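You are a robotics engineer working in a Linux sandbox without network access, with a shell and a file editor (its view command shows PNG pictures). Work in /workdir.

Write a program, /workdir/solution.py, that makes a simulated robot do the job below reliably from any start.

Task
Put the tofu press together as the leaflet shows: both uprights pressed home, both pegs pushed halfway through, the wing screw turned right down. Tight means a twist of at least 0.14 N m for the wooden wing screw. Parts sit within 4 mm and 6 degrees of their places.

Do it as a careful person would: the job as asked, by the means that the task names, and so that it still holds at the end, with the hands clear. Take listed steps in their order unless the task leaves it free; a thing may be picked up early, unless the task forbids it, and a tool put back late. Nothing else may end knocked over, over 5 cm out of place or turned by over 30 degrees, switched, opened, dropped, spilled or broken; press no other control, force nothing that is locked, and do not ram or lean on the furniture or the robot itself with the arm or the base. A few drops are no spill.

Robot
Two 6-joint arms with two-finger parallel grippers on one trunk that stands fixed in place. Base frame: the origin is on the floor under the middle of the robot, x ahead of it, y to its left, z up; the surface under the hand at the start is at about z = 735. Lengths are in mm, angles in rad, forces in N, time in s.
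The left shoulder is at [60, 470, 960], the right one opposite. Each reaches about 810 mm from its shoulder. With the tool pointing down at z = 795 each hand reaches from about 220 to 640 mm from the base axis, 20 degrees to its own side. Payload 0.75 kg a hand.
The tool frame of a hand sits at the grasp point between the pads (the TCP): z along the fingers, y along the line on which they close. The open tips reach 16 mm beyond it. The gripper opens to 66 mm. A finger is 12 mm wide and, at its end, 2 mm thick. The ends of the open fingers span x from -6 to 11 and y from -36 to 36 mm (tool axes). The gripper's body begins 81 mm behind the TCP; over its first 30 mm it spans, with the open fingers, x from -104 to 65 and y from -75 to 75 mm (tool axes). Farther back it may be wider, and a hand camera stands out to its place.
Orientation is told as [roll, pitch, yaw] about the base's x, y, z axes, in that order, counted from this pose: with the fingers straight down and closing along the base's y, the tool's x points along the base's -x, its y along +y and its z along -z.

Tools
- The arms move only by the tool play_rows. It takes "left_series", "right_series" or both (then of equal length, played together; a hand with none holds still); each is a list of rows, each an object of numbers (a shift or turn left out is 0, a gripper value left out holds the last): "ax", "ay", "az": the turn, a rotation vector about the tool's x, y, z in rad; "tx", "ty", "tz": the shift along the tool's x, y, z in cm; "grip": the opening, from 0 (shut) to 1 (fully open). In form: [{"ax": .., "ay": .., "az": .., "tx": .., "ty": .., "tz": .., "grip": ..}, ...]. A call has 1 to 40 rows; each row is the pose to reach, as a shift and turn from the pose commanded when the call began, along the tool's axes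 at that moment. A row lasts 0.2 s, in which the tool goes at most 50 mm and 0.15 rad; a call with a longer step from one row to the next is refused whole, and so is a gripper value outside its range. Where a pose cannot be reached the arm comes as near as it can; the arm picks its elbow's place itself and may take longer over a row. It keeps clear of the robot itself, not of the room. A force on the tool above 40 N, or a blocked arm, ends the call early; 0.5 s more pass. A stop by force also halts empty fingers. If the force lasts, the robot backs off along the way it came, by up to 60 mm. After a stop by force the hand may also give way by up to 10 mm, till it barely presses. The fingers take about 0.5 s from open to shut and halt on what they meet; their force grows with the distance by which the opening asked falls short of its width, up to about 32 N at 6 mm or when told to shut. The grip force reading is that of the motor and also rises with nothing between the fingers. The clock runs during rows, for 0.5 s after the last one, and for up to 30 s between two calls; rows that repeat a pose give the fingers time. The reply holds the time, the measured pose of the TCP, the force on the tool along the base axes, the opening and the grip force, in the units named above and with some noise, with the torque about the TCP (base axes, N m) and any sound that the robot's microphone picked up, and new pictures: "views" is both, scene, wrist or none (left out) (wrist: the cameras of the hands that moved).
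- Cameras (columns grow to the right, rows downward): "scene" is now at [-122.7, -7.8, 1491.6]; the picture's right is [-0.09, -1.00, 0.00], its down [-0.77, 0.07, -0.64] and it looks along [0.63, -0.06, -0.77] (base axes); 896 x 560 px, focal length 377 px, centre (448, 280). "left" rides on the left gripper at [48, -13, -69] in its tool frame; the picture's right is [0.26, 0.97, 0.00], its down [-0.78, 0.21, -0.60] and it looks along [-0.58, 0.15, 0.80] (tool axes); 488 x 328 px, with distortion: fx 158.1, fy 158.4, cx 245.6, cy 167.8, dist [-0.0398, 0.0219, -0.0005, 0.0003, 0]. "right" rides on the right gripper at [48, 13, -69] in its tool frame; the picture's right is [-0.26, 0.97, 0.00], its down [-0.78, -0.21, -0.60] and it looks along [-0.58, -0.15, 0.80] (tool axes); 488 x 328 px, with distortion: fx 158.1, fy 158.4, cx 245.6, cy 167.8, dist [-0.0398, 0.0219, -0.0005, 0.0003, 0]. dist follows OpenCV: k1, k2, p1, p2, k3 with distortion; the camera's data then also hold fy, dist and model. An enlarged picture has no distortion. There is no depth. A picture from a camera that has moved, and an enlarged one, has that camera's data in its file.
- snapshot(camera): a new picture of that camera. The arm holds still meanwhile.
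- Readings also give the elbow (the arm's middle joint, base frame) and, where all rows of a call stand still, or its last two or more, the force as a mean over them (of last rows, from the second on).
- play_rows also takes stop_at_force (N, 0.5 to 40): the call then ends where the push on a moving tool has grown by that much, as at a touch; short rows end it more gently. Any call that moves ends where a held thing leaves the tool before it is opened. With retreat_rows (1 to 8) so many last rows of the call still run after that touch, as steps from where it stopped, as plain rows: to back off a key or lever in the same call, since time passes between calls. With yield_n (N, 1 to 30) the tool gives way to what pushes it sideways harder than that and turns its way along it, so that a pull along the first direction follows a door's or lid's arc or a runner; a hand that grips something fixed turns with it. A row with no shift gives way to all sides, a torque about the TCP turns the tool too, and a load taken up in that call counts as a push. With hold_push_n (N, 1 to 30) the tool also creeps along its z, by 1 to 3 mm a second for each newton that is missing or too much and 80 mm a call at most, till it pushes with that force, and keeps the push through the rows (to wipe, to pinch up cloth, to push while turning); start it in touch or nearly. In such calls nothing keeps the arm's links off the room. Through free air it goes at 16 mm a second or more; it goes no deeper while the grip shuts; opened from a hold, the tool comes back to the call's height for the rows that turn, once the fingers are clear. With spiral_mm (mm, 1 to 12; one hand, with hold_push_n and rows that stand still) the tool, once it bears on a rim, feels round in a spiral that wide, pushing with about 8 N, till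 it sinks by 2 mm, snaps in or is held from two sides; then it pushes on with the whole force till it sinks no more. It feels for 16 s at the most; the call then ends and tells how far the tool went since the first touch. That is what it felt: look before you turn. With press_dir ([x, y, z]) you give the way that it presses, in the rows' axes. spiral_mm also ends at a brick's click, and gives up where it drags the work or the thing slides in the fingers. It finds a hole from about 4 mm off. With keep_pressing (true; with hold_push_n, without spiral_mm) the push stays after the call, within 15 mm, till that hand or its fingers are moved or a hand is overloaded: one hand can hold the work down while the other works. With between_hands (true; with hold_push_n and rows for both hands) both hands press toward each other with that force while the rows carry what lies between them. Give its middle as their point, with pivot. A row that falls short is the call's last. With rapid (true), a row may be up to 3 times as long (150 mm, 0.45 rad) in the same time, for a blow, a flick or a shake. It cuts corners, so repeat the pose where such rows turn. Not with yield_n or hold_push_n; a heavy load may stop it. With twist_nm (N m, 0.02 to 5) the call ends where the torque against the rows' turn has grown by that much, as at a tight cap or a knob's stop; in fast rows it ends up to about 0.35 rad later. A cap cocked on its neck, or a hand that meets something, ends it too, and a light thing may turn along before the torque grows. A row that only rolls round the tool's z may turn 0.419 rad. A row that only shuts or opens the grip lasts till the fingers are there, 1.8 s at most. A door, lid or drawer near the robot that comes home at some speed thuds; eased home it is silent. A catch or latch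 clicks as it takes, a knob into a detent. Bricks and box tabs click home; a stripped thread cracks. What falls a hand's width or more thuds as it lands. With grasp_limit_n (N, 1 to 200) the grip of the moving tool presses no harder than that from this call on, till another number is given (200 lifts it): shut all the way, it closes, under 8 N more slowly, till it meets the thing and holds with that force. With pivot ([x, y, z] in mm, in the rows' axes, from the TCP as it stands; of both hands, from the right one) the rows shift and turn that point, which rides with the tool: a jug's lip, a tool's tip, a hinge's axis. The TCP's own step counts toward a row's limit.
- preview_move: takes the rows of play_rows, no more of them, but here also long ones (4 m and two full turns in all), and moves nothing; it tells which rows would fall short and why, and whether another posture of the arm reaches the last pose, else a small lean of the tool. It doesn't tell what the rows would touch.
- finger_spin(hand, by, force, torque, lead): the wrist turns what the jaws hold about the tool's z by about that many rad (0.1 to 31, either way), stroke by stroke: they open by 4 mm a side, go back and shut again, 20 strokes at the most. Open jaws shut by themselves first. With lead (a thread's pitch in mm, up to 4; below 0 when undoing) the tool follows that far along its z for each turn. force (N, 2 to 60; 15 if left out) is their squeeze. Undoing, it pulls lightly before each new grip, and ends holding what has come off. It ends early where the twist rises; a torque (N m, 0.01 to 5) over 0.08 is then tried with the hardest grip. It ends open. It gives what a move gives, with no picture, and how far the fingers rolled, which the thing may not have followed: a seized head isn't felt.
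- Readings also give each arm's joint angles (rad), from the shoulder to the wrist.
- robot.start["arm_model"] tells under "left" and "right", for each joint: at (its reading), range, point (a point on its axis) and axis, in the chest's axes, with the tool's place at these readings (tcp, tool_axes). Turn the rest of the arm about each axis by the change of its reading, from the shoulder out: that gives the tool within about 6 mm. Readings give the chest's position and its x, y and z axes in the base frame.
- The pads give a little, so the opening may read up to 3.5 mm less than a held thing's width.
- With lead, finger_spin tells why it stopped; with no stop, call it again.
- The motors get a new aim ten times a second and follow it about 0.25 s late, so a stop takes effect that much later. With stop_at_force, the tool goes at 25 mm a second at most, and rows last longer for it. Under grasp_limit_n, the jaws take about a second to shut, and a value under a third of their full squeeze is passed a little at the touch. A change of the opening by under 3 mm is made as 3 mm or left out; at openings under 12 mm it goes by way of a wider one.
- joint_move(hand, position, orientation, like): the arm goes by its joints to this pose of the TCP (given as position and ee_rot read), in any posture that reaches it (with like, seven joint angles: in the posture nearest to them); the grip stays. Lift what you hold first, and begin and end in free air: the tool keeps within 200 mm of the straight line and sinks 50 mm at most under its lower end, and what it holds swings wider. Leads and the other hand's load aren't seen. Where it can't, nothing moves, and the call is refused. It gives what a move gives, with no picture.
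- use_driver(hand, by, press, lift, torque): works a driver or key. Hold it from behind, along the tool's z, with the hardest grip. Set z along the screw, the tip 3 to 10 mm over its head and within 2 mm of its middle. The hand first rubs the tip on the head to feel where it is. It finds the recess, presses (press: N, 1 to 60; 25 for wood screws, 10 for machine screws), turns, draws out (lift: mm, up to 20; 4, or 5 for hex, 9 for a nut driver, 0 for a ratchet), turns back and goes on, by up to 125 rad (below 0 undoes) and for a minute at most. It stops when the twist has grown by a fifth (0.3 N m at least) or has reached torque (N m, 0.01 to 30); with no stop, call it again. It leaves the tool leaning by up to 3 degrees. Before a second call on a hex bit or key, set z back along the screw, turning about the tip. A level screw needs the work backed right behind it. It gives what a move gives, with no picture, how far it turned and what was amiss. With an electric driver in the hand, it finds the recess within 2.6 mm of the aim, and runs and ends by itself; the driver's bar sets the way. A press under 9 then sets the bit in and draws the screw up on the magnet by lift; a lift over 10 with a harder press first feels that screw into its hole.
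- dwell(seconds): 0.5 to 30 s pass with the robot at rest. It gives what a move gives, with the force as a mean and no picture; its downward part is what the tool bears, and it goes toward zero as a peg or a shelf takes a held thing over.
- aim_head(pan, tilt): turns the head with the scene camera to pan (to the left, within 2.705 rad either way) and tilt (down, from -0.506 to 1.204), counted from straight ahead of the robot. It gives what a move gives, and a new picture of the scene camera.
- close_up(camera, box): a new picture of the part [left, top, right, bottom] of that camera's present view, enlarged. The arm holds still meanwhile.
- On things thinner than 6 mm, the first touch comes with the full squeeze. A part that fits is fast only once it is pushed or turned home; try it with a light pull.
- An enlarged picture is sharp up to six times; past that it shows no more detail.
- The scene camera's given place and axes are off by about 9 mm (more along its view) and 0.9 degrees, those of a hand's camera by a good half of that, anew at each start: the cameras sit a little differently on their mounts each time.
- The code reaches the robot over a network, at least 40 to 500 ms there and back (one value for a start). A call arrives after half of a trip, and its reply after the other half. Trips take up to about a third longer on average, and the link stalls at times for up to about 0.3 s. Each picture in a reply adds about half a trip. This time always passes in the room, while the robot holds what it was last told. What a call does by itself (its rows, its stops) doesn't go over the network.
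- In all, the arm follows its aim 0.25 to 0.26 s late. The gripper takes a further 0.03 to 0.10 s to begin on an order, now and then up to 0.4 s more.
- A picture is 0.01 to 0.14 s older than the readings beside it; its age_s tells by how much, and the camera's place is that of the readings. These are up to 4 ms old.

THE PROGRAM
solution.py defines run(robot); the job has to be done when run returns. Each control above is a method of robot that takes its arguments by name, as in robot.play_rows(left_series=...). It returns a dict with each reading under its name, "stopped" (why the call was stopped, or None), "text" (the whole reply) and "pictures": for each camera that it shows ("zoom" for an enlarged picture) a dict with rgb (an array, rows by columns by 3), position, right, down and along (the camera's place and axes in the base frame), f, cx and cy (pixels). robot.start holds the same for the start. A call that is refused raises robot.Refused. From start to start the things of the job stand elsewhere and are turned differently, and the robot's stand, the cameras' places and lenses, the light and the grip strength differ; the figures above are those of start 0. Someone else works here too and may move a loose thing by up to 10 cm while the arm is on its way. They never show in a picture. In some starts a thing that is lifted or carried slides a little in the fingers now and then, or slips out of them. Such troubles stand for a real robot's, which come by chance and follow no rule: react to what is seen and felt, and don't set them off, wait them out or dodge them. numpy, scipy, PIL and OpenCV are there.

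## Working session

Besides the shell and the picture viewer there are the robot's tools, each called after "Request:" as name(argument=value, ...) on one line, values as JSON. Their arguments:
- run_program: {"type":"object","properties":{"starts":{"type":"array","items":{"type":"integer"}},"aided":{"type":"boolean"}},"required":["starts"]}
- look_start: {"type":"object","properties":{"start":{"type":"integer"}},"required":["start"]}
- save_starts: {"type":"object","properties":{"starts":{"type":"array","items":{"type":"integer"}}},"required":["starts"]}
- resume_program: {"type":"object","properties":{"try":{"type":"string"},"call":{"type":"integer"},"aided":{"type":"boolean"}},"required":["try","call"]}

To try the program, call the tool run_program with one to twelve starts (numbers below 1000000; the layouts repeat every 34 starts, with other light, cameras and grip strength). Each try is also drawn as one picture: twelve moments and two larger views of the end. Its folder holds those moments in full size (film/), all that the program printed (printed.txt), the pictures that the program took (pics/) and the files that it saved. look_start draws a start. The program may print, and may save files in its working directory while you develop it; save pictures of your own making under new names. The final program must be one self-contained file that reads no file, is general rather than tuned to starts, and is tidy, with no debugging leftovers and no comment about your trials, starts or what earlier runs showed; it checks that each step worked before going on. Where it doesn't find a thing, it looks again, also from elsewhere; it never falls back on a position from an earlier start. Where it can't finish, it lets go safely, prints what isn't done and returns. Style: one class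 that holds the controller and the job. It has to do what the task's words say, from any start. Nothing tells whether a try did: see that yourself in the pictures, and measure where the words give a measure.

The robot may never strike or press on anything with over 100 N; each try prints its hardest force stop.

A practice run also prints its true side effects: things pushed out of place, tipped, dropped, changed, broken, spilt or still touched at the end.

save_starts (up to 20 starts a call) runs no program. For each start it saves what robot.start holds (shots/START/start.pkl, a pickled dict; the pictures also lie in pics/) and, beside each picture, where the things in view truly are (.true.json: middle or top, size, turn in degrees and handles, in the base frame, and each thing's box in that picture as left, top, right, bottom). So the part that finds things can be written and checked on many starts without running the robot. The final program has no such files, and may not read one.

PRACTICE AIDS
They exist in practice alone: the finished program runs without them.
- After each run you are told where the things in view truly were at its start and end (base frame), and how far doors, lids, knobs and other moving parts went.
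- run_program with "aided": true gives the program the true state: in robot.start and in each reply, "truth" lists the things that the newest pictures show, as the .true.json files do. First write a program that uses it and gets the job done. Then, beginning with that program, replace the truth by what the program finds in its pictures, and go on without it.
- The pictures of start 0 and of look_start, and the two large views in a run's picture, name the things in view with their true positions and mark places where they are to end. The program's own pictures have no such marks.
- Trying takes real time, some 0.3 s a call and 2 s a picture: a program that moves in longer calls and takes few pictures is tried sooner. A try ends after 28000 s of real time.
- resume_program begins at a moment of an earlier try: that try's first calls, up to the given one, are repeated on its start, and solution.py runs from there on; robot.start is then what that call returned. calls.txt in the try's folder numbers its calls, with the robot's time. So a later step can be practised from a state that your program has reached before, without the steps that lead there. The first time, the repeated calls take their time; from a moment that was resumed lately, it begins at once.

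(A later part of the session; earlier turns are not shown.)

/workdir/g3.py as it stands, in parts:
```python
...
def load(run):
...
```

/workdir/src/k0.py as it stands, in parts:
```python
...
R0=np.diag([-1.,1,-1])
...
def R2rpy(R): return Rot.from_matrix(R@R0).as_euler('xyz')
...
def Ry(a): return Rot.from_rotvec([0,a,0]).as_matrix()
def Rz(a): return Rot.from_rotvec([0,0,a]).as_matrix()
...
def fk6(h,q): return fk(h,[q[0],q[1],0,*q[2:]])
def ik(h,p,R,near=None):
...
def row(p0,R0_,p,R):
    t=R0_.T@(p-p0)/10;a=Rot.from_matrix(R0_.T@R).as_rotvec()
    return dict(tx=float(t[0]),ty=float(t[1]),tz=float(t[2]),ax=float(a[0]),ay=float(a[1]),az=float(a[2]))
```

```bash
cd /workdir; cat src/e_arm.py src/k0.py dev.py solution.py
```

```text
# ---------------------------------------------------------------- arm geometry

TOOL_DOWN = np.diag([-1.0, 1.0, -1.0])


def read_pose(reply, side):
    axes = Rotation.from_euler("xyz", reply[side + "_ee_rot"]).as_matrix() @ TOOL_DOWN
    return pose(reply[side + "_position"], axes)


def about(axis, angle):
    """Turns about a main axis by an array of angles."""
    c, s = np.cos(angle), np.sin(angle)
    out = np.zeros(np.shape(angle) + (3, 3))
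    i, j = (axis + 1) % 3, (axis + 2) % 3
    out[..., axis, axis] = 1
    out[..., i, i], out[..., j, j], out[..., j, i], out[..., i, j] = c, c, s, -s
    return out


def arm_geometry(model, chest):
    """Link lengths, limits and joint senses of one arm from the robot's own description."""
    used = [0, 1, 3, 4, 5, 6]
    points, at = np.array(model["point"], float)[used], np.array(model["at"])[used]
    sense = float(np.sign(model["axis"][0][2]))
    upper = (about(2, sense * at[0]) @ about(1, at[1])).T @ (points[2] - points[1])
    return Record(shoulder=points[1] + np.round(chest), sense=sense, upper=upper * [1, 0, 1],
                  fore=length(points[4] - points[2]), hand=length(model["tcp"] - points[4]),
                  limits=np.array(model["range"], float)[used])


def forward(arm, q):
    """The tool pose and each joint's axis and point; q may be an array of postures."""
    q = np.asarray(q, float)
    axes, place = np.broadcast_to(np.eye(3), q.shape[:-1] + (3, 3)), arm.shoulder + 0 * q[..., :3]
    links = (0 * Z, arm.upper, arm.fore * Z, 0 * Z, 0 * Z, arm.hand * Z)
    spins, points = [], []
    for j, axis in enumerate((2, 1, 1, 2, 1, 2)):
        sense = arm.sense if axis == 2 else 1.0
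        spins.append(sense * axes[..., axis])
        points.append(place)
        axes = axes @ about(axis, sense * q[..., j])
        place = place + axes @ links[j]
    tool = np.zeros(q.shape[:-1] + (4, 4))
    tool[..., :3, :3], tool[..., :3, 3], tool[..., 3, 3] = axes, place, 1
    return tool, np.stack(spins, -2), np.stack(points, -2)


def jacobian(arm, q):
    tool, spins, points = forward(arm, q)
    return np.c_[np.cross(spins, tool[:3, 3] - points), spins].T


def backward(arm, tool, flip=False):
    """The joint angles for a tool pose (or an array of them) and the reach that is left, in mm."""
    axes = tool[..., :3, :3]
    wrist = tool[..., :3, 3] - arm.hand * axes[..., 2] - arm.shoulder
    upper, lean = length(arm.upper), np.arctan2(arm.upper[0], arm.upper[2])
    far = np.linalg.norm(wrist, axis=-1)
    bend = np.arccos(np.clip((far ** 2 - upper ** 2 - arm.fore ** 2) / (2 * upper * arm.fore), -1, 1))
    waist = np.arctan2(wrist[..., 1], wrist[..., 0])
    lift = (np.arctan2(np.hypot(wrist[..., 0], wrist[..., 1]), wrist[..., 2]) - lean
            - np.arctan2(arm.fore * np.sin(bend), upper + arm.fore * np.cos(bend)))
    m = np.swapaxes(about(2, waist) @ about(1, lift + bend + lean), -1, -2) @ axes
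    sign = -1.0 if flip else 1.0
    roll = np.arctan2(sign * m[..., 1, 2], sign * m[..., 0, 2])
    spin = np.arctan2(sign * m[..., 2, 1], -sign * m[..., 2, 0])
    pitch = sign * np.arccos(np.clip(m[..., 2, 2], -1, 1))
    q = np.stack([arm.sense * waist, lift, bend + lean, arm.sense * roll, pitch, arm.sense * spin], -1)
    return q, upper + arm.fore - far

import numpy as np
from scipy.spatial.transform import Rotation as Rot
R0=np.diag([-1.,1,-1])
def rpy2R(v): return Rot.from_euler('xyz',v).as_matrix()@R0
def R2rpy(R): return Rot.from_matrix(R@R0).as_euler('xyz')
def Rx(a): return Rot.from_rotvec([a,0,0]).as_matrix()
def Ry(a): return Rot.from_rotvec([0,a,0]).as_matrix()
def Rz(a): return Rot.from_rotvec([0,0,a]).as_matrix()
def fk(h,q):
    s=1 if h=='right' else -1
    p=np.array([60,-470.*s,960]);R=Rz(s*q[0])@Ry(q[1]);p=p+R@[59.55,0,300];R=R@Ry(q[3]);p=p+R@[0,0,300]
    R=R@Rz(s*q[4])@Ry(q[5])@Rz(s*q[6]);return p+R@[0,0,199.8],R
LO=np.array([-3.054,-1.815,0.035,-3.054,-1.8326,-3.054]);HI=np.array([3.054,1.2217,3.1067,3.054,2.199,3.054])
def wrap(a): return (a+np.pi)%(2*np.pi)-np.pi
def fk6(h,q): return fk(h,[q[0],q[1],0,*q[2:]])
def ik(h,p,R,near=None):
    s=1 if h=='right' else -1
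    w=np.asarray(p)-199.8*R[:,2]-[60,-470.*s,960]
    a=np.arctan2(w[1],w[0]);r=np.hypot(w[0],w[1]);d=np.linalg.norm(w);L1=np.hypot(59.55,300);b=np.arctan2(59.55,300)
    c=np.clip((d*d-L1*L1-300**2)/(2*L1*300),-1,1);e=np.arccos(c)
    q2=np.arctan2(r,w[2])-np.arctan2(300*np.sin(e),L1+300*c)-b;q3=e+b
    M=(Rz(a)@Ry(q2+q3)).T@R
    q5=np.arccos(np.clip(M[2,2],-1,1));q4=np.arctan2(M[1,2],M[0,2]);q6=np.arctan2(M[2,1],-M[2,0])
    A=np.array([s*a,q2,q3,s*q4,q5,s*q6]);B=np.array([s*a,q2,q3,wrap(s*q4+np.pi),-q5,wrap(s*q6+np.pi)])
    if near is None: return A
    return A if np.abs(A-near).sum()<np.abs(B-near).sum() else B
def jac(h,q):
    p,R=fk6(h,q);J=np.zeros((6,6))
    for i in range(6):
        d=np.array(q,float);d[i]+=1e-5;p2,R2=fk6(h,d);J[:3,i]=(p2-p)/1e-5;J[3:,i]=Rot.from_matrix(R2@R.T).as_rotvec()/1e-5
    return J
def row(p0,R0_,p,R):
    t=R0_.T@(p-p0)/10;a=Rot.from_matrix(R0_.T@R).as_rotvec()
    return dict(tx=float(t[0]),ty=float(t[1]),tz=float(t[2]),ax=float(a[0]),ay=float(a[1]),az=float(a[2]))
import glob,pickle,json,sys,time
for f in sorted(glob.glob('/workdir/src/[a-e]_*.py')): exec(compile(open(f).read(),f,'exec'))
np.set_printoptions(precision=2,suppress=True,linewidth=170)
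def draw(view,things,blockers=None,scale=1,res=None):
    im=cv2.resize(view.rgb[...,::-1].copy(),None,fx=scale,fy=scale,interpolation=cv2.INTER_CUBIC)
    S=solids_of(blockers if blockers is not None else things)
    for t in things:
        if view.eye.name not in getattr(t,'seen_by',(view.eye.name,)): continue
        g=visible_edges(view,t,S)
        if not len(g.pixels): continue
        find_edges(g,1.5)
        for p,o,s,sc,w in zip(g.pixels,g.offset,g.strength,g.scale,g.weight):
            c=(0,255,0) if s>0 and abs(o)<max(1,.5*sc) else (0,0,255) if s>0 else (255,0,255)
            if w<.3: c=(255,255,0)
            cv2.circle(im,tuple(np.round(((p+.5)*scale-.5)*16).astype(int)),16,c,-1,cv2.LINE_AA,4)
    return im
def tile(ims,cols,out='/workdir/m.png'):
    w=max(i.shape[1] for i in ims);h=max(i.shape[0] for i in ims)
    M=np.zeros((h*((len(ims)+cols-1)//cols),w*cols,3),np.uint8)
    for k,i in enumerate(ims): M[(k//cols)*h:(k//cols)*h+i.shape[0],(k%cols)*w:(k%cols)*w+i.shape[1]]=i
    cv2.imwrite(out,M)
def ortho(view,O,U,V,ur,vr,s=5,grid=10):
    u=np.arange(ur[0],ur[1],1/s);v=np.arange(vr[0],vr[1],1/s)
    P=np.array(O)+u[None,:,None]*np.array(U)+v[:,None,None]*np.array(V)
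    px=project(view,P)[0].astype(np.float32)
    im=cv2.remap(view.rgb[...,::-1].copy(),px,None,cv2.INTER_CUBIC);ov=im.copy()
    for a in range(int(np.ceil(ur[0]/grid))*grid,int(ur[1]),grid):
        x=int(round((a-ur[0])*s));cv2.line(ov,(x,0),(x,len(v)),(255,255,255));cv2.putText(im,str(a),(x-8,10),0,.33,(0,255,255))
    for a in range(int(np.ceil(vr[0]/grid))*grid,int(vr[1]),grid):
        y=int(round((a-vr[0])*s));cv2.line(ov,(0,y),(len(u),y),(255,255,255));cv2.putText(im,str(a),(0,y+3),0,.33,(0,255,255))
    return cv2.addWeighted(im,.75,ov,.25,0)
import numpy as np,sys,os,pickle,time
sys.path.insert(0,'/workdir/src')
from k0 import *
def run(robot):
    log=[]
    T=robot.start['truth']
    b=[t for t in T if t['name']=='tofu press board'][0]['centre']; B=np.array([b[0]+50,b[1],0])
    park=lambda h: robot.joint_move(hand=h,position=[300,-600 if h=='right' else 600,1050],orientation=[0,0,0])
    park('right');park('left')
    r=robot.aim_head(pan=0,tilt=0.85);c=r['pictures']['scene'];log.append(('scene',r))
    def zoom(p,z):
        d=np.array(p)-c['position'];u=c['cx']+c['f']*(d@c['right'])/(d@c['along']);v=c['cy']+c['f']*(d@c['down'])/(d@c['along'])
        w=448/z*c['f']/400;hh=w*560/896
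        r=robot.close_up(camera='scene',box=[float(u-w),float(v-hh),float(u+w),float(v+hh)]);log.append(('zoom',r));return r
    zoom(B+[-50,0,750],2.0)
    for p in ([0,0,770],[0,300,780],[-160,330,760],[78,-305,760],[-130,-300,760]): zoom(B+p,5.5)
    rng=np.random.default_rng(1)
    for h in('right','left'):
        s=1 if h=='left' else -1;n=0
        while n<32:
            p=B+[rng.uniform(-170,60),s*rng.uniform(-60,380),rng.uniform(930,990)]
            az=rng.uniform(-np.pi,np.pi);R=Rot.from_rotvec(rng.uniform(0,1.0)*np.array([np.cos(az),np.sin(az),0])).as_matrix()@Rz(rng.uniform(-1.8,1.8))@R0
            q=ik(h,p,R)
            if np.linalg.norm(fk6(h,q)[0]-p)>.1 or (q<LO+.1).any() or (q>HI-.1).any() or q[4]<.25 or q[2]<.4 or R[2,0]>.4: continue
            cam=p+R@[48,0,-69];al=R@[-.58,-s*-.15,.8]
            if al[2]>-.4: continue
            hit=cam+al*(760-cam[2])/al[2]-B
            if not(-200<hit[0]<150 and abs(hit[1])<380): continue
            try: r=robot.joint_move(hand=h,position=p.tolist(),orientation=R2rpy(R).tolist(),like=np.insert(q,2,0).tolist())
            except robot.Refused as e: print(e);continue
            r=robot.play_rows(**{h+'_series':[{}]*2},views='wrist');log.append((h,r));n+=1
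            if n%4==0:
                for d in(1,-1):
                    q2=q+d*0.03;p2,R2=fk6(h,q2)
                    r=robot.play_rows(**{h+'_series':[row(p,R,*fk6(h,q+d*.015)),row(p,R,p2,R2),row(p,R,p2,R2),row(p,R,*fk6(h,q+d*.015)),{},{}]},views='wrist');log.append((h,r))
        if h=='right':
            p=np.array([430.,-60,1000]);v=p-c['position'];v/=np.linalg.norm(v);z=np.array([0,1.,0]);z-=v*(z@v);z/=np.linalg.norm(z)
            for x in(-v,np.cross(v,z)):
                R=np.c_[x,np.cross(z,x),z]
                r=robot.joint_move(hand=h,position=p.tolist(),orientation=R2rpy(R).tolist())
                for g in (1,0):
                    r=robot.play_rows(right_series=[{'grip':g}]*4,views='wrist');log.append(('g',r));zoom(p-70*z,3.0)
                r=robot.play_rows(right_series=[{'grip':1}]*4)
        park(h)
    pickle.dump((B,T,log),open('log.pkl','wb'))
```

```bash
cd /workdir; cat g3.py g7.py g8.py g9.py; head -30 tab.txt; ls runs; ls shots/0 shots/0/pics; cat tab.py
```

```text
exec(open('/workdir/dev.py').read())
def load(run):
    B,T,log=pickle.load(open(f'runs/{run}/log.pkl','rb'))
    pics=[r['pictures']['zoom'] for k,r in log[:9] if k=='zoom']
    eye=frame(camera_pose(pics[0]),name='scene');V=[new_view(p,eye) for p in pics]
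    K=pose(B+[0,0,771]);base=frame(K,shape=base_shape());board=frame(K,shape=board_shape())
    L=side_shape(85,66,65,3,(-45,-15,15,45),(9,-13));S=side_shape(70,60,50.3,-1,(-30,-10,10,30),(-6,16))
    sides=[frame(K@pose((x,300,9)),shape=L) for x in(30,85)]+[frame(K@pose((x,300,6),turn(np.pi*X)),shape=S) for x in(-30,-85)]
    pegs=[frame(K@pose((-155,y,-10),turn(np.pi/2*Y)),shape=peg_shape()) for y in(-200,-255)]
    th=[base,board]+sides+pegs
    e0=eye.local.copy()
    search(V[:1],th,th,eye,np.linalg.inv(spread(6,.7)))
    r=fit(V,th,th,[(eye,e0,spread(10,1))],(8,4,2.5,1.5,1));print(gap(e0,eye.local)*[1,1,1,57,57,57],[round(r.share(t),2) for t in th])
    SH={'press upright':upright_shape(),'pressing plate':plate_shape(),'pressure block':block_shape(),'press beam':beam_shape(),'wooden wing screw':screw_shape()}
    parts=[]
    for t in T:
        if t['name'] in SH:
            best=None
            for yaw in (t['yaw']-90,t['yaw']+90,t['yaw'],t['yaw']+180):
              for roll in ((0,) if t['tilt']==0 else (0,90)):
                n=frame(pose(t['centre'],turn(yaw*DEG*Z)@turn(t['tilt']*DEG*Y)@turn(roll*DEG*Z)),shape=SH[t['name']],name=t['name']);p0=n.local.copy()
                r=fit(V[1:],[n],th+[n],[(n,p0,spread(.7,20))],(6,4,2.5,1.5,1))
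                if best is None or r.matched(n)>best[0]: best=(r.matched(n),r.share(n),n)
            parts.append(best[2])
    return V,eye,th,parts
def crop(V,n,th,R=75,out=440):
    c=world(n)[:3,3];v=min(V[1:],key=lambda v:length(project(v,c)[0]-v.size/2));p,d=project(v,c);w=R*v.f/d;s=out/2/w
    im=draw(v,[n],th+[n],s);im=cv2.copyMakeBorder(im,out,out,out,out,0);u,vv=(p*s).astype(int)+out
    return im[vv-out//2:vv+out//2,u-out//2:u+out//2]
if __name__=='__main__':
  ims=[]
  for run in('007_start3','007_start15','007_start18'):
    V,eye,th,parts=load(run)
    for n in parts:
        if n.name in('wooden wing screw','pressure block'): ims.append(crop(V,n,th,45))
        if n.name=='pressing plate' and run[-1]=='8' or n.name=='press upright' and run[-1]!='3': ims.append(crop(V,n,th))
  ims.append(crop(V,th[-1],th,50))
  tile(ims,4)
from g5 import *
from scipy.optimize import least_squares
MT={('008_start18','right'):[-0.41,0.96,1.36,0.25,0.12,-0.09],('008_start18','left'):[-0.4,-0.17,-0.18,0.12,-0.12,-0.06],('008_start1','right'):[0.9,-2.7,1.08,-0.25,0.23,-0.04],('008_start1','left'):[-7.8,6.93,8.48,0.2,-0.03,-0.03]}
def finger(par,opening):
    s=new_shape();xa,xb,sa,sb,yi,yo,si,so,zt=par
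    for k in(-1,1):
        def c(i,j,z):
            b=16-z;return np.array([(xa+sa*b,xb+sb*b)[i],k*(opening/2+(yi+si*b,yo+so*b)[j]),z])
        nx=[unit([-1,0,-sa]),unit([1,0,sb])];ny=[unit([0,-k,-si]),unit([0,k,so])]
        for i in(0,1):
            for j in(0,1): add_edge(s,c(i,j,zt),c(i,j,-22),nx[i],ny[j],step=2)
            add_edge(s,c(i,0,zt),c(i,1,zt),nx[i],Z,step=1);add_edge(s,c(0,i,zt),c(1,i,zt),ny[i],Z,step=1.5)
    return finished(s)
par0=np.array([-5.2,5.2,-.31,.31,.3,2.2,.08,.37,16])
if __name__=='__main__':
  ims=[];data=[]
  for (run,h),m in MT.items():
    out=[o for o in pickle.load(open(f'cal_{run}.pkl','rb')) if o['h']==h];M0=out[0]['M'].copy();M0[:3,3]=np.mean([o['M'][:3,3] for o in out],0)
    print(run,h,M0[:3,3],turn_of(M0[:3,:3]))
    M=nudge(M0,np.array(m)*[1,1,1,1/57.3,1/57.3,1/57.3])
    B,T,log=pickle.load(open(f'runs/{run}/log.pkl','rb'))
    pics=[r['pictures'][h] for k,r in log if k==h]
    p=dict(pics[0],rgb=np.percentile([p['rgb'] for p in pics],80,axis=0).astype(np.uint8))
    cam=frame(M,name=h);v=new_view(undist(p),cam);hand=frame(pose(),shape=finger(par0,66))
    v.rgb=(255*(v.rgb/255)**.6).astype(np.uint8)
    ims.append(draw(v,[hand],[hand],2.2)[300:800,400:1300]);data.append((M0,M,undist(p)))
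  tile(ims,2);pickle.dump(data,open('fing.pkl','wb'))
from g7 import *
data=pickle.load(open('fing.pkl','rb'))
def pts(par,opening=66):
    xa,xb,sa,sb,yi,yo,si,so,zt=par;P=[];Tn=[]
    for k in(-1,1):
        def c(i,j,z):
            b=16-z;return np.array([(xa+sa*b,xb+sb*b)[i],k*(opening/2+(yi+si*b,yo+so*b)[j]),z])
        for a,b,n in((c(0,0,zt),c(0,0,-25),14),(c(1,1,zt),c(1,1,-20),14),(c(0,0,zt),c(1,0,zt),8)):
            for s in np.linspace(.12,.88,n): P.append(a+(b-a)*s);Tn.append(unit(b-a))
    return np.array(P),np.array(Tn)
V=[new_view(p,frame(M)) for M0,M,p in data]
p0=np.array([-3.5,9.5,-.33,.24,.5,2.5,.08,.37,16]);x=np.zeros(9+24)
sg=np.r_[3,3,.1,.1,1,.5,.015,.04,.5,np.tile([.8,.8,1.2,.003,.003,.003],4)]
for reach in(4,3,2,1,1):
    G=[]
    for i,v in enumerate(V):
        P,Tn=pts(p0+x[:9]);E=nudge(data[i][1],x[9+6*i:15+6*i]);px,d=project(v,P,E);a=unit(project(v,P+.5*Tn,E)[0]-px)
        g=Record(view=v,pixels=px,normal=np.c_[a[:,1],-a[:,0]],scale=v.f/d);find_edges(g,reach);G.append(g)
    def f(x):
        P,_=pts(p0+x[:9])
        return np.r_[np.concatenate([((project(g.view,P,nudge(data[i][1],x[9+6*i:15+6*i]))[0]-g.target)*g.normal).sum(1)*(g.strength>0)/.7 for i,g in enumerate(G)]),x/sg]
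    s=least_squares(f,x,loss='soft_l1');x=s.x
np.set_printoptions(precision=3)
print(p0+x[:9],np.std(s.fun[:-33]));print(x[9:].reshape(4,6)*[1,1,1,57,57,57])
from g3 import *
from scipy.optimize import minimize
D=[load(r) for r in('007_start3','007_start15','007_start18','008_start1')]
def tune(name,make,p0,steps,pick=lambda n,r:True,sig=(3,3)):
    items=[]
    for V,eye,th,parts in D:
        for n in parts+th:
            if (n.name==name or name=='peg' and any(n is t for t in th[-2:])):
                bl=[t for t in th+parts if t is not n]
                r=fit(V[1:],[n],bl+[n],[(n,n.local.copy(),spread(*sig))],(3,2,1))
                if r.share(n)>.6 and r.matched(n)>25: items.append((V[1:],n,bl))
    def cost(p):
        sh=make(*p);c=0;w=0
        for V,n,bl in items:
            n.shape=sh;r=fit(V,[n],bl+[n],[(n,n.local.copy(),spread(*sig))],(1.5,1.5))
            for g in r.groups:
                c+=(g.weight*np.where(g.strength>0,1-np.exp(-(g.miss/g.scale/.6)**2),1)).sum();w+=g.weight.sum()
        return c/w
    p=np.array(p0,float);best=cost(p);print(name,len(items),best)
    for sc in(1,1,.5):
        for i in range(len(p)):
            for d in(1,-1):
                moved=False
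                while True:
                    q=p.copy();q[i]+=d*steps[i]*sc;c=cost(q)
                    if c<best-.001: p,best,moved=q,c,True
                    else: break
                if moved: break
    print('  ',p,best)
def scr(t,z0,r,c0,c1,rt,zt,rp,rn):
    s = new_shape()
    add_box(s, (-t, -27, z0), (t, 27, 35.5), r)
    add_rod(s, rn, c1, z0, ends=(0, 0), weight=0.5)
    add_rod(s, 14, c0, c1, 1.0)
    add_rod(s, rt, zt, c0, ends=(0, 0), weight=0.3)
    add_rod(s, rp, -30, zt, ends=(0, 0));add_rod(s,5,-35.5,-30,ends=(1,0),weight=.0);add_circle(s,(0,0,-35.5),-Z,5)
    return finished(s)
tune('wooden wing screw',scr,[8,17.5,3.5,1,9,8.8,-19,7,7],[.5,.5,.5,.5,.5,.3,1,.3,.5])
def up(r,a,b,r1,r2,zh,rh,ta,tb):
    s = new_shape()
    add_box(s, (-16, -13, a), (16, 13, b), r)
    add_box(s, (-12+ta, -9+ta, -71), (12-ta, 9-ta, a), r1, ends=(1, 0))
    add_box(s, (-12+tb, -9+tb, b), (12-tb, 9-tb, 71), r2, ends=(0, 1))
    for k in (-1, 1):
        add_circle(s, ((12-tb) * k, 0, zh), k * X, rh, hole=True, weight=1.5)
    return finished(s)
tune('press upright',up,[2,-51,24,1,1.5,53,4.5,0,0],[.5,.5,.5,.5,.5,.4,.2,.2,.2])
def bl(r1,r2,a,b):
    s = new_shape();add_rod(s, 22, -28, 28, r1,ends=(0,1));add_circle(s,(0,0,-28),-Z,22,r2)
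    add_circle(s, (0, 0, 28), Z, a, hole=True);add_circle(s, (0, 0, -28), -Z, b, hole=True)
    return finished(s)
tune('pressure block',bl,[2.5,2.5,11,12],[.5,.5,.25,.25])
def pl(t,r,k):
    s = new_shape();add_box(s, (-43, -58, -19), (43, 58, t), r, ends=(0.5, 1));add_rod(s, k, t, 19, 1.0, ends=(0, 0.5), weight=0.6);return finished(s)
tune('pressing plate',pl,[-9,.5,11],[.5,.4,.25])
def bm(r,a,b,c):
    s = new_shape();add_box(s, (-22, -130, -12), (22, 130, 12), r)
    for k in (-1, 1):
        add_circle(s, (0, 0, 12 * k), k * Z, a, hole=True)
        for y in (-POST_Y, POST_Y): add_slot(s, (0, y, 12 * k), (b,c), k)
    return finished(s)
tune('press beam',bm,[3,9.5,12.7,9.7],[.5,.2,.2,.2])
long mould side
   0 [625.0, 220.0, 780.0] -90.0 0 [170.0, 10.0, 66.0] [747.0, 813.0] {}
   0 [570.0, 220.0, 780.0] -90.0 0 [170.0, 10.0, 66.0] [747.0, 813.0] {}
   1 [625.0, 320.0, 780.0] -90.0 0 [170.0, 10.0, 66.0] [747.0, 813.0] {}
   1 [570.0, 320.0, 780.0] -90.0 0 [170.0, 10.0, 66.0] [747.0, 813.0] {}
   2 [575.0, 270.0, 780.0] -90.0 0 [170.0, 10.0, 66.0] [747.0, 813.0] {}
   2 [520.0, 270.0, 780.0] -90.0 0 [170.0, 10.0, 66.0] [747.0, 813.0] {}
   3 [625.0, 220.0, 780.0] -90.0 0 [170.0, 10.0, 66.0] [747.0, 813.0] {}
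   3 [570.0, 220.0, 780.0] -90.0 0 [170.0, 10.0, 66.0] [747.0, 813.0] {}
   4 [575.0, 270.0, 780.0] -90.0 0 [170.0, 10.0, 66.0] [747.0, 813.0] {}
   4 [520.0, 270.0, 780.0] -90.0 0 [170.0, 10.0, 66.0] [747.0, 813.0] {}
   5 [575.0, 270.0, 780.0] -90.0 0 [170.0, 10.0, 66.0] [747.0, 813.0] {}
   5 [520.0, 270.0, 780.0] -90.0 0 [170.0, 10.0, 66.0] [747.0, 813.0] {}
   6 [575.0, 270.0, 780.0] -90.0 0 [170.0, 10.0, 66.0] [747.0, 813.0] {}
   6 [520.0, 270.0, 780.0] -90.0 0 [170.0, 10.0, 66.0] [747.0, 813.0] {}
   7 [675.0, 270.0, 780.0] -90.0 0 [170.0, 10.0, 66.0] [747.0, 813.0] {}
   7 [620.0, 270.0, 780.0] -90.0 0 [170.0, 10.0, 66.0] [747.0, 813.0] {}
   8 [575.0, 270.0, 780.0] -90.0 0 [170.0, 10.0, 66.0] [747.0, 813.0] {}
   8 [520.0, 270.0, 780.0] -90.0 0 [170.0, 10.0, 66.0] [747.0, 813.0] {}
   9 [575.0, 270.0, 780.0] -90.0 0 [170.0, 10.0, 66.0] [747.0, 813.0] {}
   9 [520.0, 270.0, 780.0] -90.0 0 [170.0, 10.0, 66.0] [747.0, 813.0] {}
   10 [675.0, 220.0, 780.0] -90.0 0 [170.0, 10.0, 66.0] [747.0, 813.0] {}
   10 [620.0, 220.0, 780.0] -90.0 0 [170.0, 10.0, 66.0] [747.0, 813.0] {}
   11 [625.0, 270.0, 780.0] -90.0 0 [170.0, 10.0, 66.0] [747.0, 813.0] {}
   11 [570.0, 270.0, 780.0] -90.0 0 [170.0, 10.0, 66.0] [747.0, 813.0] {}
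   12 [675.0, 320.0, 780.0] -90.0 0 [170.0, 10.0, 66.0] [747.0, 813.0] {}
   12 [620.0, 320.0, 780.0] -90.0 0 [170.0, 10.0, 66.0] [747.0, 813.0] {}
   13 [625.0, 220.0, 780.0] -90.0 0 [170.0, 10.0, 66.0] [747.0, 813.0] {}
   13 [570.0, 220.0, 780.0] -90.0 0 [170.0, 10.0, 66.0] [747.0, 813.0] {}
   14 [625.0, 220.0, 780.0] -90.0 0 [170.0, 10.0, 66.0] [747.0, 813.0] {}
002_start1
004_start0
005_start0
006_start0
007_start15
007_start18
007_start3
008_start1
008_start18
shots/0:
pics
start.pkl

shots/0/pics:
000_left.json
000_left.png
000_left.true.json
000_right.json
000_right.png
000_right.true.json
000_scene.json
000_scene.png
000_scene.true.json
import json,pickle,glob
from collections import defaultdict
D=defaultdict(list)
for s in range(34):
    th=[]
    for c in ['scene','left','right']:
        for t in json.load(open(f'shots/{s}/pics/000_{c}.true.json'))['things']:
            if not any(u['name']==t['name'] and u['centre']==t['centre'] for u in th): th.append(t)
    for t in th: D[t['name']].append((s,t['centre'],t.get('yaw'),t.get('tilt'),t.get('size'),t.get('foot_top_z'),{k:v for k,v in t.items() if k not in('name','centre','yaw','tilt','size','box','foot_top_z')}))
for k,v in D.items():
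    if 'tile' in k: continue
    print(k)
    for x in v: print('  ',*x)
```

View /workdir/start0/pics/000_scene.png

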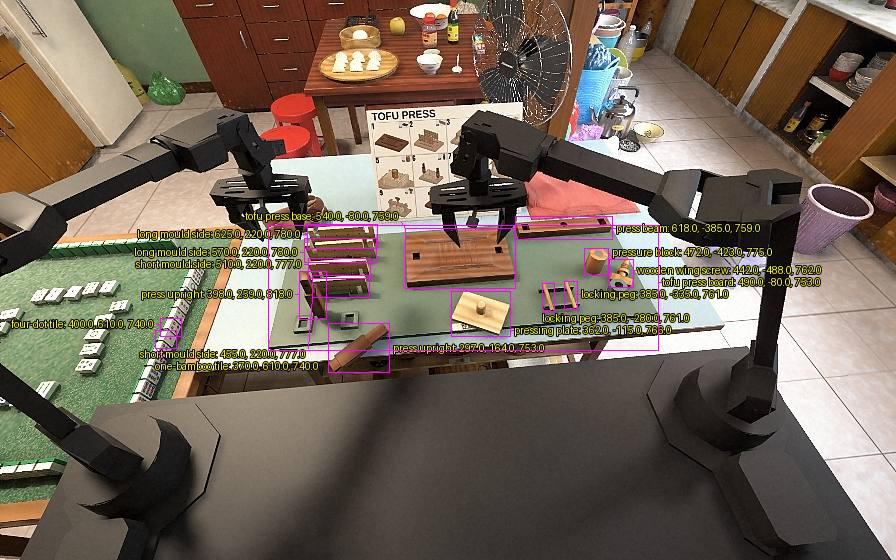

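```bash
cd /workdir; cat > tab2.py <<'E'
import json
for s in range(34):
    th=[]
    for c in ['scene','left','right']:
        for t in json.load(open(f'shots/{s}/pics/000_{c}.true.json'))['things']:
            if not any(u['name']==t['name'] and u['centre']==t['centre'] for u in th): th.append(t)
    b=[t for t in th if t['name']=='tofu press board'][0]['centre'];B=[b[0]+50,b[1],771]
    o=f'{s} B{B[0]:.0f},{B[1]:.0f}'
    for n,k in(('press upright','U'),('pressing plate','P'),('pressure block','K'),('press beam','M'),('wooden wing screw','S')):
        for t in th:
            if t['name']==n: o+=f" {k}({t['centre'][0]-B[0]:.0f},{t['centre'][1]-B[1]:.0f},{t['centre'][2]-B[2]:.0f}|{t['yaw']:.0f},{t['tilt']:.0f})"
    print(o)
E
python3 tab2.py; ls runs/007_start3 runs/007_start3/pics | head -30; python3 -c "
import pickle
s=pickle.load(open('shots/0/start.pkl','rb'));print(s.keys());print(s['text'][:1500]); print(s['pictures']['left'].keys()); print(s['arm_model'])"
```

```text
0 B540,-80 U(-142,339,47|-83,0) U(-243,244,-18|-180,80) P(-178,-35,-5|-117,0) K(-68,-343,4|100,0) M(78,-305,-12|-90,0) S(-98,-408,-9|-122,103)
1 B540,20 U(-127,388,-11|80,90) U(-218,235,-11|-176,90) P(-35,-245,-5|-90,0) K(-187,-445,4|56,0) M(78,-305,-12|-90,0) S(-40,-373,-9|33,103)
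2 B490,-30 U(-210,395,-11|159,90) U(-185,309,-11|9,90) P(-169,-4,-5|-66,0) K(-121,-446,4|137,0) M(78,-305,-12|-90,0) S(-140,-337,-9|98,103)
3 B540,-80 U(-246,419,-20|180,78) U(-200,311,-11|118,90) P(-35,-245,-5|-90,0) K(-72,-507,-14|-178,90) M(78,-305,-12|-90,0) S(-196,-347,-9|78,103)
4 B490,-30 U(-202,306,-11|-165,90) U(-139,300,47|-134,0) P(-7,-269,-5|89,0) K(-47,-501,-14|-2,90) M(78,-305,-12|-90,0) S(-216,-393,-9|-136,112)
5 B490,-30 U(-162,453,-11|93,90) U(-235,263,-17|-180,90) P(-169,-65,-5|52,0) K(-25,-302,4|-127,0) M(77,-287,-12|104,0) S(-24,-417,-9|66,103)
6 B490,-30 U(-160,414,-11|-172,90) U(-237,306,-16|-180,105) P(-29,-279,-5|-179,0) K(13,-418,4|48,0) M(78,-305,-12|-90,0) S(-165,-324,-9|-113,103)
7 B590,-30 U(-171,451,-11|90,80) U(-216,237,-11|166,90) P(-26,-216,-5|103,0) K(-86,-512,-14|177,90) M(78,-305,-12|-90,0) S(0,-356,-9|90,103)
8 B490,-30 U(-124,384,-11|92,90) U(-232,244,-15|180,100) P(-35,-245,-5|-90,0) K(-183,-312,4|177,0) M(78,-305,-12|-90,0) S(-109,-471,-22|101,88)
9 B490,-30 U(-183,439,-11|168,90) U(-162,225,-11|-173,90) P(-22,-252,-5|115,0) K(-30,-375,4|-90,0) M(78,-305,-12|-90,0) S(-110,-408,-9|102,103)
10 B590,-80 U(-111,429,-11|130,90) U(-185,326,-11|61,90) P(-175,-54,-5|129,0) K(-21,-448,4|11,0) M(70,-291,-12|82,0) S(-185,-332,-9|-118,103)
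11 B540,-30 U(-177,436,-11|113,90) U(-233,245,-16|180,96) P(-21,-286,-5|77,0) K(-131,-441,4|-168,0) M(78,-305,-12|-90,0) S(-193,-313,-9|-83,106)
12 B590,20 U(-167,436,-11|94,90) U(-145,302,47|-81,0) P(-35,-245,-5|-90,0) K(-207,-405,4|150,0) M(85,-399,-12|-100,0) S(-131,-323,-9|-75,103)
13 B540,-80 U(-80,452,-11|80,90) U(-234,332,-17|179,90) P(-40,-274,-5|84,0) K(-52,-431,4|-115,0) M(68,-364,-12|-98,0) S(-114,-416,-9|87,103)
14 B540,-80 U(-163,448,-11|20,90) U(-197,313,-11|108,90) P(-44,-253,-5|73,0) K(-198,-313,4|173,0) M(70,-367,-12|-96,0) S(-148,-468,-22|-112,84)
15 B440,-30 U(-20,403,-11|101,90) U(-141,302,47|-5,0) P(-35,-245,-5|-90,0) K(-192,-395,4|-95,0) M(78,-305,-12|-90,0) S(-162,-316,-9|21,103)
16 B490,20 U(-31,400,-11|5,90) U(-243,344,-18|-180,75) P(-35,-245,-5|-90,0) K(-86,-340,4|96,0) M(73,-281,-12|101,0) S(-68,-441,-9|-23,117)
17 B490,-30 U(-209,400,-11|128,90) U(-246,263,-20|178,90) P(-41,-252,-5|-99,0) K(-110,-449,4|132,0) M(82,-314,-12|-100,0) S(-177,-469,-22|92,88)
18 B490,-30 U(-131,430,-11|174,90) U(-216,339,-11|170,90) P(-35,-245,-5|-90,0) K(-97,-347,4|17,0) M(78,-305,-12|-90,0) S(-5,-449,-9|-24,122)
19 B490,20 U(-233,393,-15|-180,100) U(-205,305,-11|-171,90) P(-35,-245,-5|-90,0) K(-129,-304,4|-127,0) M(79,-370,-12|100,0) S(-204,-447,-9|-19,126)
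20 B540,-80 U(-236,365,-17|-175,90) U(-125,335,-11|89,90) P(-174,-105,-5|-137,0) K(-68,-389,4|-78,0) M(78,-305,-12|-90,0) S(-3,-385,-9|-116,103)
21 B440,70 U(-171,466,-17|89,90) U(-215,247,-11|168,90) P(-35,-245,-5|-90,0) K(-42,-439,4|30,0) M(73,-363,-12|-98,0) S(-145,-431,-9|-111,103)
22 B540,-80 U(-169,424,-11|157,90) U(-235,333,-16|180,110) P(-35,-245,-5|-90,0) K(-30,-419,4|170,0) M(78,-305,-12|-90,0) S(-107,-418,-9|-128,102)
runs/007_start3:
calls.txt
film
film.png
log.pkl
pics
printed.txt
solution.py

runs/007_start3/pics:
000_left.json
000_left.png
000_right.json
000_right.png
000_scene.json
000_scene.png
003_scene.json
003_scene.png
004_zoom.json
004_zoom.png
005_zoom.json
005_zoom.png
006_zoom.json
006_zoom.png
007_zoom.json
007_zoom.png
008_zoom.json
008_zoom.png
009_zoom.json
009_zoom.png
dict_keys(['stopped', 'text', 'time_s', 'left_position', 'left_ee_rot', 'left_wrist_force', 'left_wrist_torque', 'left_finger_gap', 'left_grasp_force', 'left_joint angles', 'left_elbow', 'right_position', 'right_ee_rot', 'right_wrist_force', 'right_wrist_torque', 'right_finger_gap', 'right_grasp_force', 'right_joint angles', 'right_elbow', 'chest position', 'chest axes', 'head pan, tilt', 'pictures', 'arm_model'])
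time_s: 0.0
left_position: [399.4, 262.5, 1013.7]
left_ee_rot: [0.01, 0.012, -0.004]
left_wrist_force: [0.5, -0.2, 0.2]
left_wrist_torque: [0.0, 0.0, 0.0]
left_finger_gap: 66.0
left_grasp_force: 0.2
left_joint angles: [0.55, 0.148, 0.0, 1.539, -0.002, 1.471, 0.545]
left_elbow: [148.0, 416.0, 1248.0]
right_position: [340.9, -89.9, 1019.0]
right_ee_rot: [-0.014, 0.011, 0.003]
right_wrist_force: [-0.4, 0.1, 0.4]
right_wrist_torque: [-0.02, 0.03, -0.03]
right_finger_gap: 66.0
right_grasp_force: 0.0
right_joint angles: [0.935, 0.419, 0.0, 1.122, 0.0, 1.618, 0.93]
right_elbow: [165.0, -328.0, 1210.0]
chest position: [-0.1, -0.1, 959.9]
chest axes: [[1.0, -0.0002, 0.0], [0.0002, 1.0, 0.0], [0.0, 0.0, 1.0]]
head pan, tilt: [-0.093, 0.881]
dict_keys(['position', 'right', 'down', 'along', 'f', 'cx', 'cy', 'fy', 'dist', 'model', 'age_s', 'rgb'])
{'left': {'at': [0.54926, 0.14765, 0.0, 1.53886, -0.00122, 1.47184, 0.54542], 'range': [[-3.05433, 3.05433], [-1.81514, 1.22173], [0.0, 0.0], [0.03491, 3.10669], [-3.05433, 3.05433], [-1.8326, 2.19911], [-3.05433, 3.05433]], 'point': [[60.0, 470.0, -48.0], [60.0, 470.0, 0.0], [60.0, 470.0, 0.0], [147.9, 416.2, 288.0], [317.3, 312.5, 264.9], [402.1, 260.6, 253.3], [400.6, 261.7, 148.6]], 'axis': [[0.0, 0.0, -1.0], [0.522, 0.8529, 0.0], [0.0, 0.0, 0.0], [0.522, 0.8529, 0.0], [-0.8472, 0.5185, 0.1156], [0.5222, 0.8529, 0.0012], [0.0137, -0.0098, 0.9999]], 'slides': [False, False, False, False, False, False, False], 'tcp': [399.4, 262.6, 53.6], 'tool_axes': [[-0.9999, 0.0031, 0.013], [0.0032, 0.9999, 0.0098], [-0.0129, 0.0098, -0.9999]]}, 'right': {'at': [0.93462, 0.41888, 0.0, 1.1226, 0.00052, 1.61809, 0.93026], 'range': [[-3.05433, 3.05433], [-1.81514, 1.22173], [0.0, 0.0], [0.03491, 3.10669], [-3.05433, 3.05433], [-1.8326, 2.19911], [-3.05433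, 3.05433]], 'point': [[60.0, -470.0, -48.1], [60.0, -470.0, 0.0], [60.0, -470.0, 0.0], [164.8, -328.1, 249.9], [283.6, -167.3, 255.7], [342.9, -86.9, 258.7], [341.8, -88.4, 153.9]], 'axis': [[0.0, 0.0, 1.0], [-0.8044, 0.5941, 0.0], [0.0, 0.0, 0.0], [-0.8044, 0.5941, 0.0], [0.5938, 0.8041, 0.0293], [-0.8044, 0.5941, 0.0006], [-0.0111, -0.014, -0.9998]], 'slides': [False, False, False, False, False, False, False], 'tcp': [340.8, -89.7, 58.9], 'tool_axes': [[-0.9999, -0.0035, 0.0103], [-0.0036, 0.9999, -0.014], [-0.0103, -0.014, -0.9998]]}}Traceback (most recent call last):
  File "/workdir/tab2.py", line 7, in <module>
    b=[t for t in th if t['name']=='tofu press board'][0]['centre'];B=[b[0]+50,b[1],771]
      ~~~~~~~~~~~~~~~~~~~~~~~~~~~~~~~~~~~~~~~~~~~~~~~~^^^
IndexError: list index out of range
```

```bash
cd /workdir; sed -i "s/b=\[t for t in th if t\['name'\]=='tofu press board'\]\[0\]\['centre'\];B=\[b\[0\]+50,b\[1\],771\]/b=[t for t in th if t['name']=='long mould side'];B=[max(t['centre'][0] for t in b)-85,b[0]['centre'][1]-300,771]/; s/range(34)/range(23,34)/" tab2.py; python3 tab2.py; python3 -c "
import json
for t in json.load(open('shots/0/pics/000_scene.true.json'))['things']:
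    if 'tile' not in t['name']: print(t)
"; ls runs/002_start1/pics runs/004_start0/pics | head -40; cat runs/007_start3/printed.txt | tail -30
```

```text
23 B440,-30 U(-200,445,-11|103,90) U(-235,363,-16|173,90) P(-36,-231,-5|-90,0) K(-204,-384,4|-77,0) M(78,-305,-12|-90,0) S(-52,-448,-9|-1,126)
24 B540,-30 U(-65,425,-11|84,90) U(-187,314,-11|-167,90) P(-35,-245,-5|-90,0) K(-61,-368,4|37,0) M(78,-305,-12|-90,0) S(-107,-365,-9|177,103)
25 B490,70 U(-183,464,-14|90,82) U(-248,267,-20|179,90) P(-35,-245,-5|-90,0) K(-119,-307,4|86,0) M(78,-305,-12|-90,0)
26 B490,-30 U(-125,411,-11|161,90) U(-244,285,-18|180,80) P(-35,-245,-5|-90,0) K(-158,-326,4|-54,0) M(78,-352,-12|-76,0) S(-191,-410,-9|115,103)
27 B490,20 U(-248,297,-19|180,78) U(-130,282,-11|92,90) P(-184,-42,-5|33,0) K(-95,-449,4|180,0) M(78,-305,-12|-90,0) S(-167,-469,-22|83,89)
28 B540,-80 U(-69,458,-12|90,80) U(-236,344,-17|180,90) P(-39,-224,-5|-102,0) K(-80,-414,4|57,0) M(78,-305,-12|-90,0) S(-198,-460,-18|-30,108)
29 B540,-80 U(-241,365,-17|180,103) U(-211,252,-11|58,90) P(-151,-64,-5|-81,0) K(-202,-436,4|176,0) M(78,-305,-12|-90,0) S(-221,-336,-9|-87,126)
30 B490,-30 U(-55,405,-11|77,90) U(-173,227,-11|175,90) P(-31,-212,-5|-8,0) K(-154,-517,-14|-172,90) M(78,-305,-12|-90,0) S(-104,-334,-9|-62,103)
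31 B540,-30 U(-137,437,-11|96,90) U(-235,264,-16|180,94) P(-35,-290,-5|176,0) K(-103,-428,4|56,0) M(78,-305,-12|-90,0) S(-199,-440,-9|87,103)
32 B540,-80 U(-221,339,-11|-180,75) U(-206,275,47|-18,0) P(-179,-34,-5|11,0) K(-65,-327,4|43,0) M(78,-305,-12|-90,0) S(-179,-323,-9|121,103)
33 B490,-30 U(-190,336,-11|142,90) U(-159,235,47|11,0) P(-32,-228,-5|127,0) K(-76,-413,4|-109,0) M(93,-333,-12|-93,0) S(-172,-339,-9|149,103)
{'name': 'long mould side', 'centre': [625.0, 220.0, 780.0], 'size': [170.0, 10.0, 66.0], 'yaw': -90.0, 'tilt': 0, 'foot_top_z': [747.0, 813.0], 'box': [307, 224, 377, 248]}
{'name': 'short mould side', 'centre': [510.0, 220.0, 777.0], 'size': [140.0, 10.0, 60.0], 'yaw': -90.0, 'tilt': 0, 'foot_top_z': [747.0, 807.0], 'box': [308, 258, 370, 278]}
{'name': 'locking peg', 'centre': [385.0, -280.0, 761.0], 'size': [8.0, 8.0, 80.0], 'yaw': -90.0, 'tilt': 90, 'foot_top_z': [757.0, 765.0], 'box': [542, 283, 554, 311]}
{'name': 'long mould side', 'centre': [570.0, 220.0, 780.0], 'size': [170.0, 10.0, 66.0], 'yaw': -90.0, 'tilt': 0, 'foot_top_z': [747.0, 813.0], 'box': [304, 238, 376, 262]}
{'name': 'short mould side', 'centre': [455.0, 220.0, 777.0], 'size': [140.0, 10.0, 60.0], 'yaw': -90.0, 'tilt': 0, 'foot_top_z': [747.0, 807.0], 'box': [312, 275, 369, 297]}
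{'name': 'locking peg', 'centre': [385.0, -335.0, 761.0], 'size': [8.0, 8.0, 80.0], 'yaw': -90.0, 'tilt': 90, 'foot_top_z': [757.0, 765.0], 'box': [564, 281, 577, 309]}
{'name': 'pressing plate', 'centre': [362.0, -115.0, 766.0], 'size': [116.0, 86.0, 38.0], 'yaw': -117.0, 'tilt': 0, 'foot_top_z': [747.0, 785.0], 'box': [451, 291, 510, 336]}
{'name': 'pressure block', 'centre': [472.0, -423.0, 775.0], 'size': [44.0, 44.0, 56.0], 'yaw': 100.0, 'tilt': 0, 'foot_top_z': [747.0, 803.0], 'box': [584, 248, 608, 275]}
{'name': 'press beam', 'centre': [618.0, -385.0, 759.0], 'size': [260.0, 44.0, 24.0], 'yaw': -90.0, 'tilt': 0, 'foot_top_z': [747.0, 771.0], 'box': [515, 216, 612, 239]}
{'name': 'press upright', 'centre': [398.0, 259.0, 818.0], 'size': [26.0, 32.0, 142.0], 'yaw': -83.0, 'tilt': 0, 'foot_top_z': [747.0, 889.0], 'box': [299, 271, 326, 319]}
{'name': 'press upright', 'centre': [297.0, 164.0, 753.0], 'size': [26.0, 32.0, 142.0], 'yaw': -180.0, 'tilt': 80, 'foot_top_z': [725.0, 782.0], 'box': [328, 323, 389, 372]}
{'name': 'wooden wing screw', 'centre': [442.0, -488.0, 762.0], 'size': [54.0, 28.0, 71.0], 'yaw': -122.0, 'tilt': 103, 'foot_top_z': [740.0, 784.0], 'box': [609, 259, 633, 287]}
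{'name': 'tofu press board', 'centre': [490.0, -80.0, 753.0], 'size': [900.0, 340.0, 36.0], 'yaw': -90.0, 'tilt': 0, 'foot_top_z': [735.0, 771.0], 'box': [268, 225, 658, 350]}
{'name': 'tofu press base', 'centre': [540.0, -80.0, 759.0], 'size': [270.0, 170.0, 24.0], 'yaw': -90.0, 'tilt': 0, 'foot_top_z': [747.0, 771.0], 'box': [405, 228, 515, 288]}
runs/002_start1/pics:
000_left.json
000_left.png
000_right.json
000_right.png
000_scene.json
000_scene.png

runs/004_start0/pics:
000_left.json
000_left.png
000_right.json
000_right.png
000_scene.json
000_scene.png
003_scene.json
003_scene.png
004_zoom.json
004_zoom.png
005_zoom.json
005_zoom.png
006_zoom.json
006_zoom.png
007_zoom.json
007_zoom.png
008_zoom.json
008_zoom.png
009_zoom.json
009_zoom.png
010_zoom.json
010_zoom.png
011_zoom.json
011_zoom.png
012_zoom.json
012_zoom.png
014_zoom.json
014_zoom.png
015_zoom.json
015_zoom.png
```

View /workdir/runs/007_start3/pics/004_zoom.png

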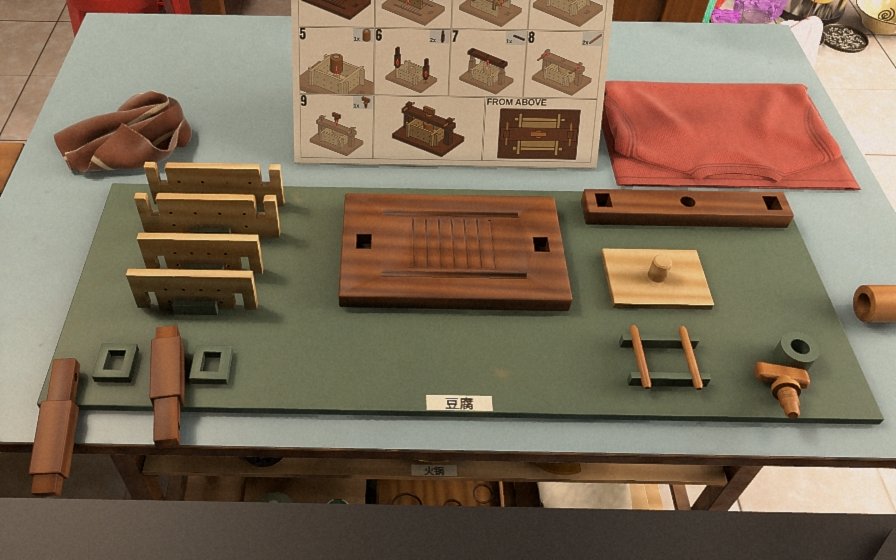

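```bash
cd /workdir; cat > solution.py <<'E'
import numpy as np,sys,os,pickle,time
sys.path.insert(0,'/workdir/src')
from k0 import *
def run(robot):
    log=[];h='right'
    robot.joint_move(hand='left',position=[300,600,1050],orientation=[0,0,0])
    p=np.array([520.,-60,930]);R=Rz(.73)@Ry(-.7)@R0
    r=robot.joint_move(hand=h,position=p.tolist(),orientation=R2rpy(R).tolist())
    q=ik(h,p,R);S=[p,R]
    def go(qn,n=2,tag=''):
        p2,R2=fk6(h,qn);r=robot.play_rows(right_series=[row(*S,p2,R2)]*n);S[:]=p2,R2
        log.append((tag,qn.copy(),r))
    def dw(s):
        r=robot.dwell(seconds=s);log.append(('d',q.copy(),r))
    for i in range(4): dw(1)
    st=np.array([1,1,-1,1,-1,1])*.0015
    for d,n in((1,25),(-1,35),(1,35)):
        for i in range(n): q=q+d*st;go(q)
        for i in range(4): dw(2)
        dw(20)
        for i in range(6): go(q,tag='z')
    for d in(-1,-1,1,1,-1,1):
        q=q+d*st*30;go(q,3)
        for i in range(3): dw(.5)
        dw(5)
        for i in range(3): go(q,tag='z')
    pickle.dump(log,open('log.pkl','wb'))
E
cat plot.py
```

```text
import numpy as np,cv2
COL=[(200,60,0),(0,120,255),(0,160,0),(0,0,200),(160,0,160),(100,100,0),(0,0,0)]
def panel(series,w=900,h=180,dots=False,title=''):
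    im=np.full((h,w,3),255,np.uint8)
    S=[(np.arange(len(s)),np.array(s)) if not isinstance(s,tuple) else (np.array(s[0]),np.array(s[1])) for s in series]
    X=np.concatenate([s[0] for s in S]);Y=np.concatenate([s[1] for s in S])
    x0,x1,y0,y1=X.min(),X.max()+1e-9,Y.min(),Y.max()+1e-9
    fx=lambda x:45+(x-x0)/(x1-x0)*(w-55);fy=lambda y:h-15-(y-y0)/(y1-y0)*(h-25)
    def ticks(a,b):
        st=10**np.floor(np.log10((b-a)/3));st*= 5 if (b-a)/st>15 else 2 if (b-a)/st>7 else 1
        return np.arange(np.ceil(a/st),np.floor(b/st)+1)*st
    for y in ticks(y0,y1): cv2.line(im,(45,int(fy(y))),(w,int(fy(y))),(220,220,220));cv2.putText(im,f'{y:g}',(0,int(fy(y))+4),0,.35,(0,0,0))
    for x in ticks(x0,x1): cv2.line(im,(int(fx(x)),0),(int(fx(x)),h-15),(220,220,220));cv2.putText(im,f'{x:g}',(int(fx(x))-8,h-3),0,.35,(0,0,0))
    for k,(x,y) in enumerate(S):
        P=np.c_[fx(x),fy(y)].astype(np.int32)
        if not dots: cv2.polylines(im,[P],False,COL[k%7],1,cv2.LINE_AA)
        else:
            for p in P: cv2.circle(im,tuple(map(int,p)),2,COL[k%7],-1)
    cv2.putText(im,title,(50,12),0,.45,(0,0,0))
    return im
```

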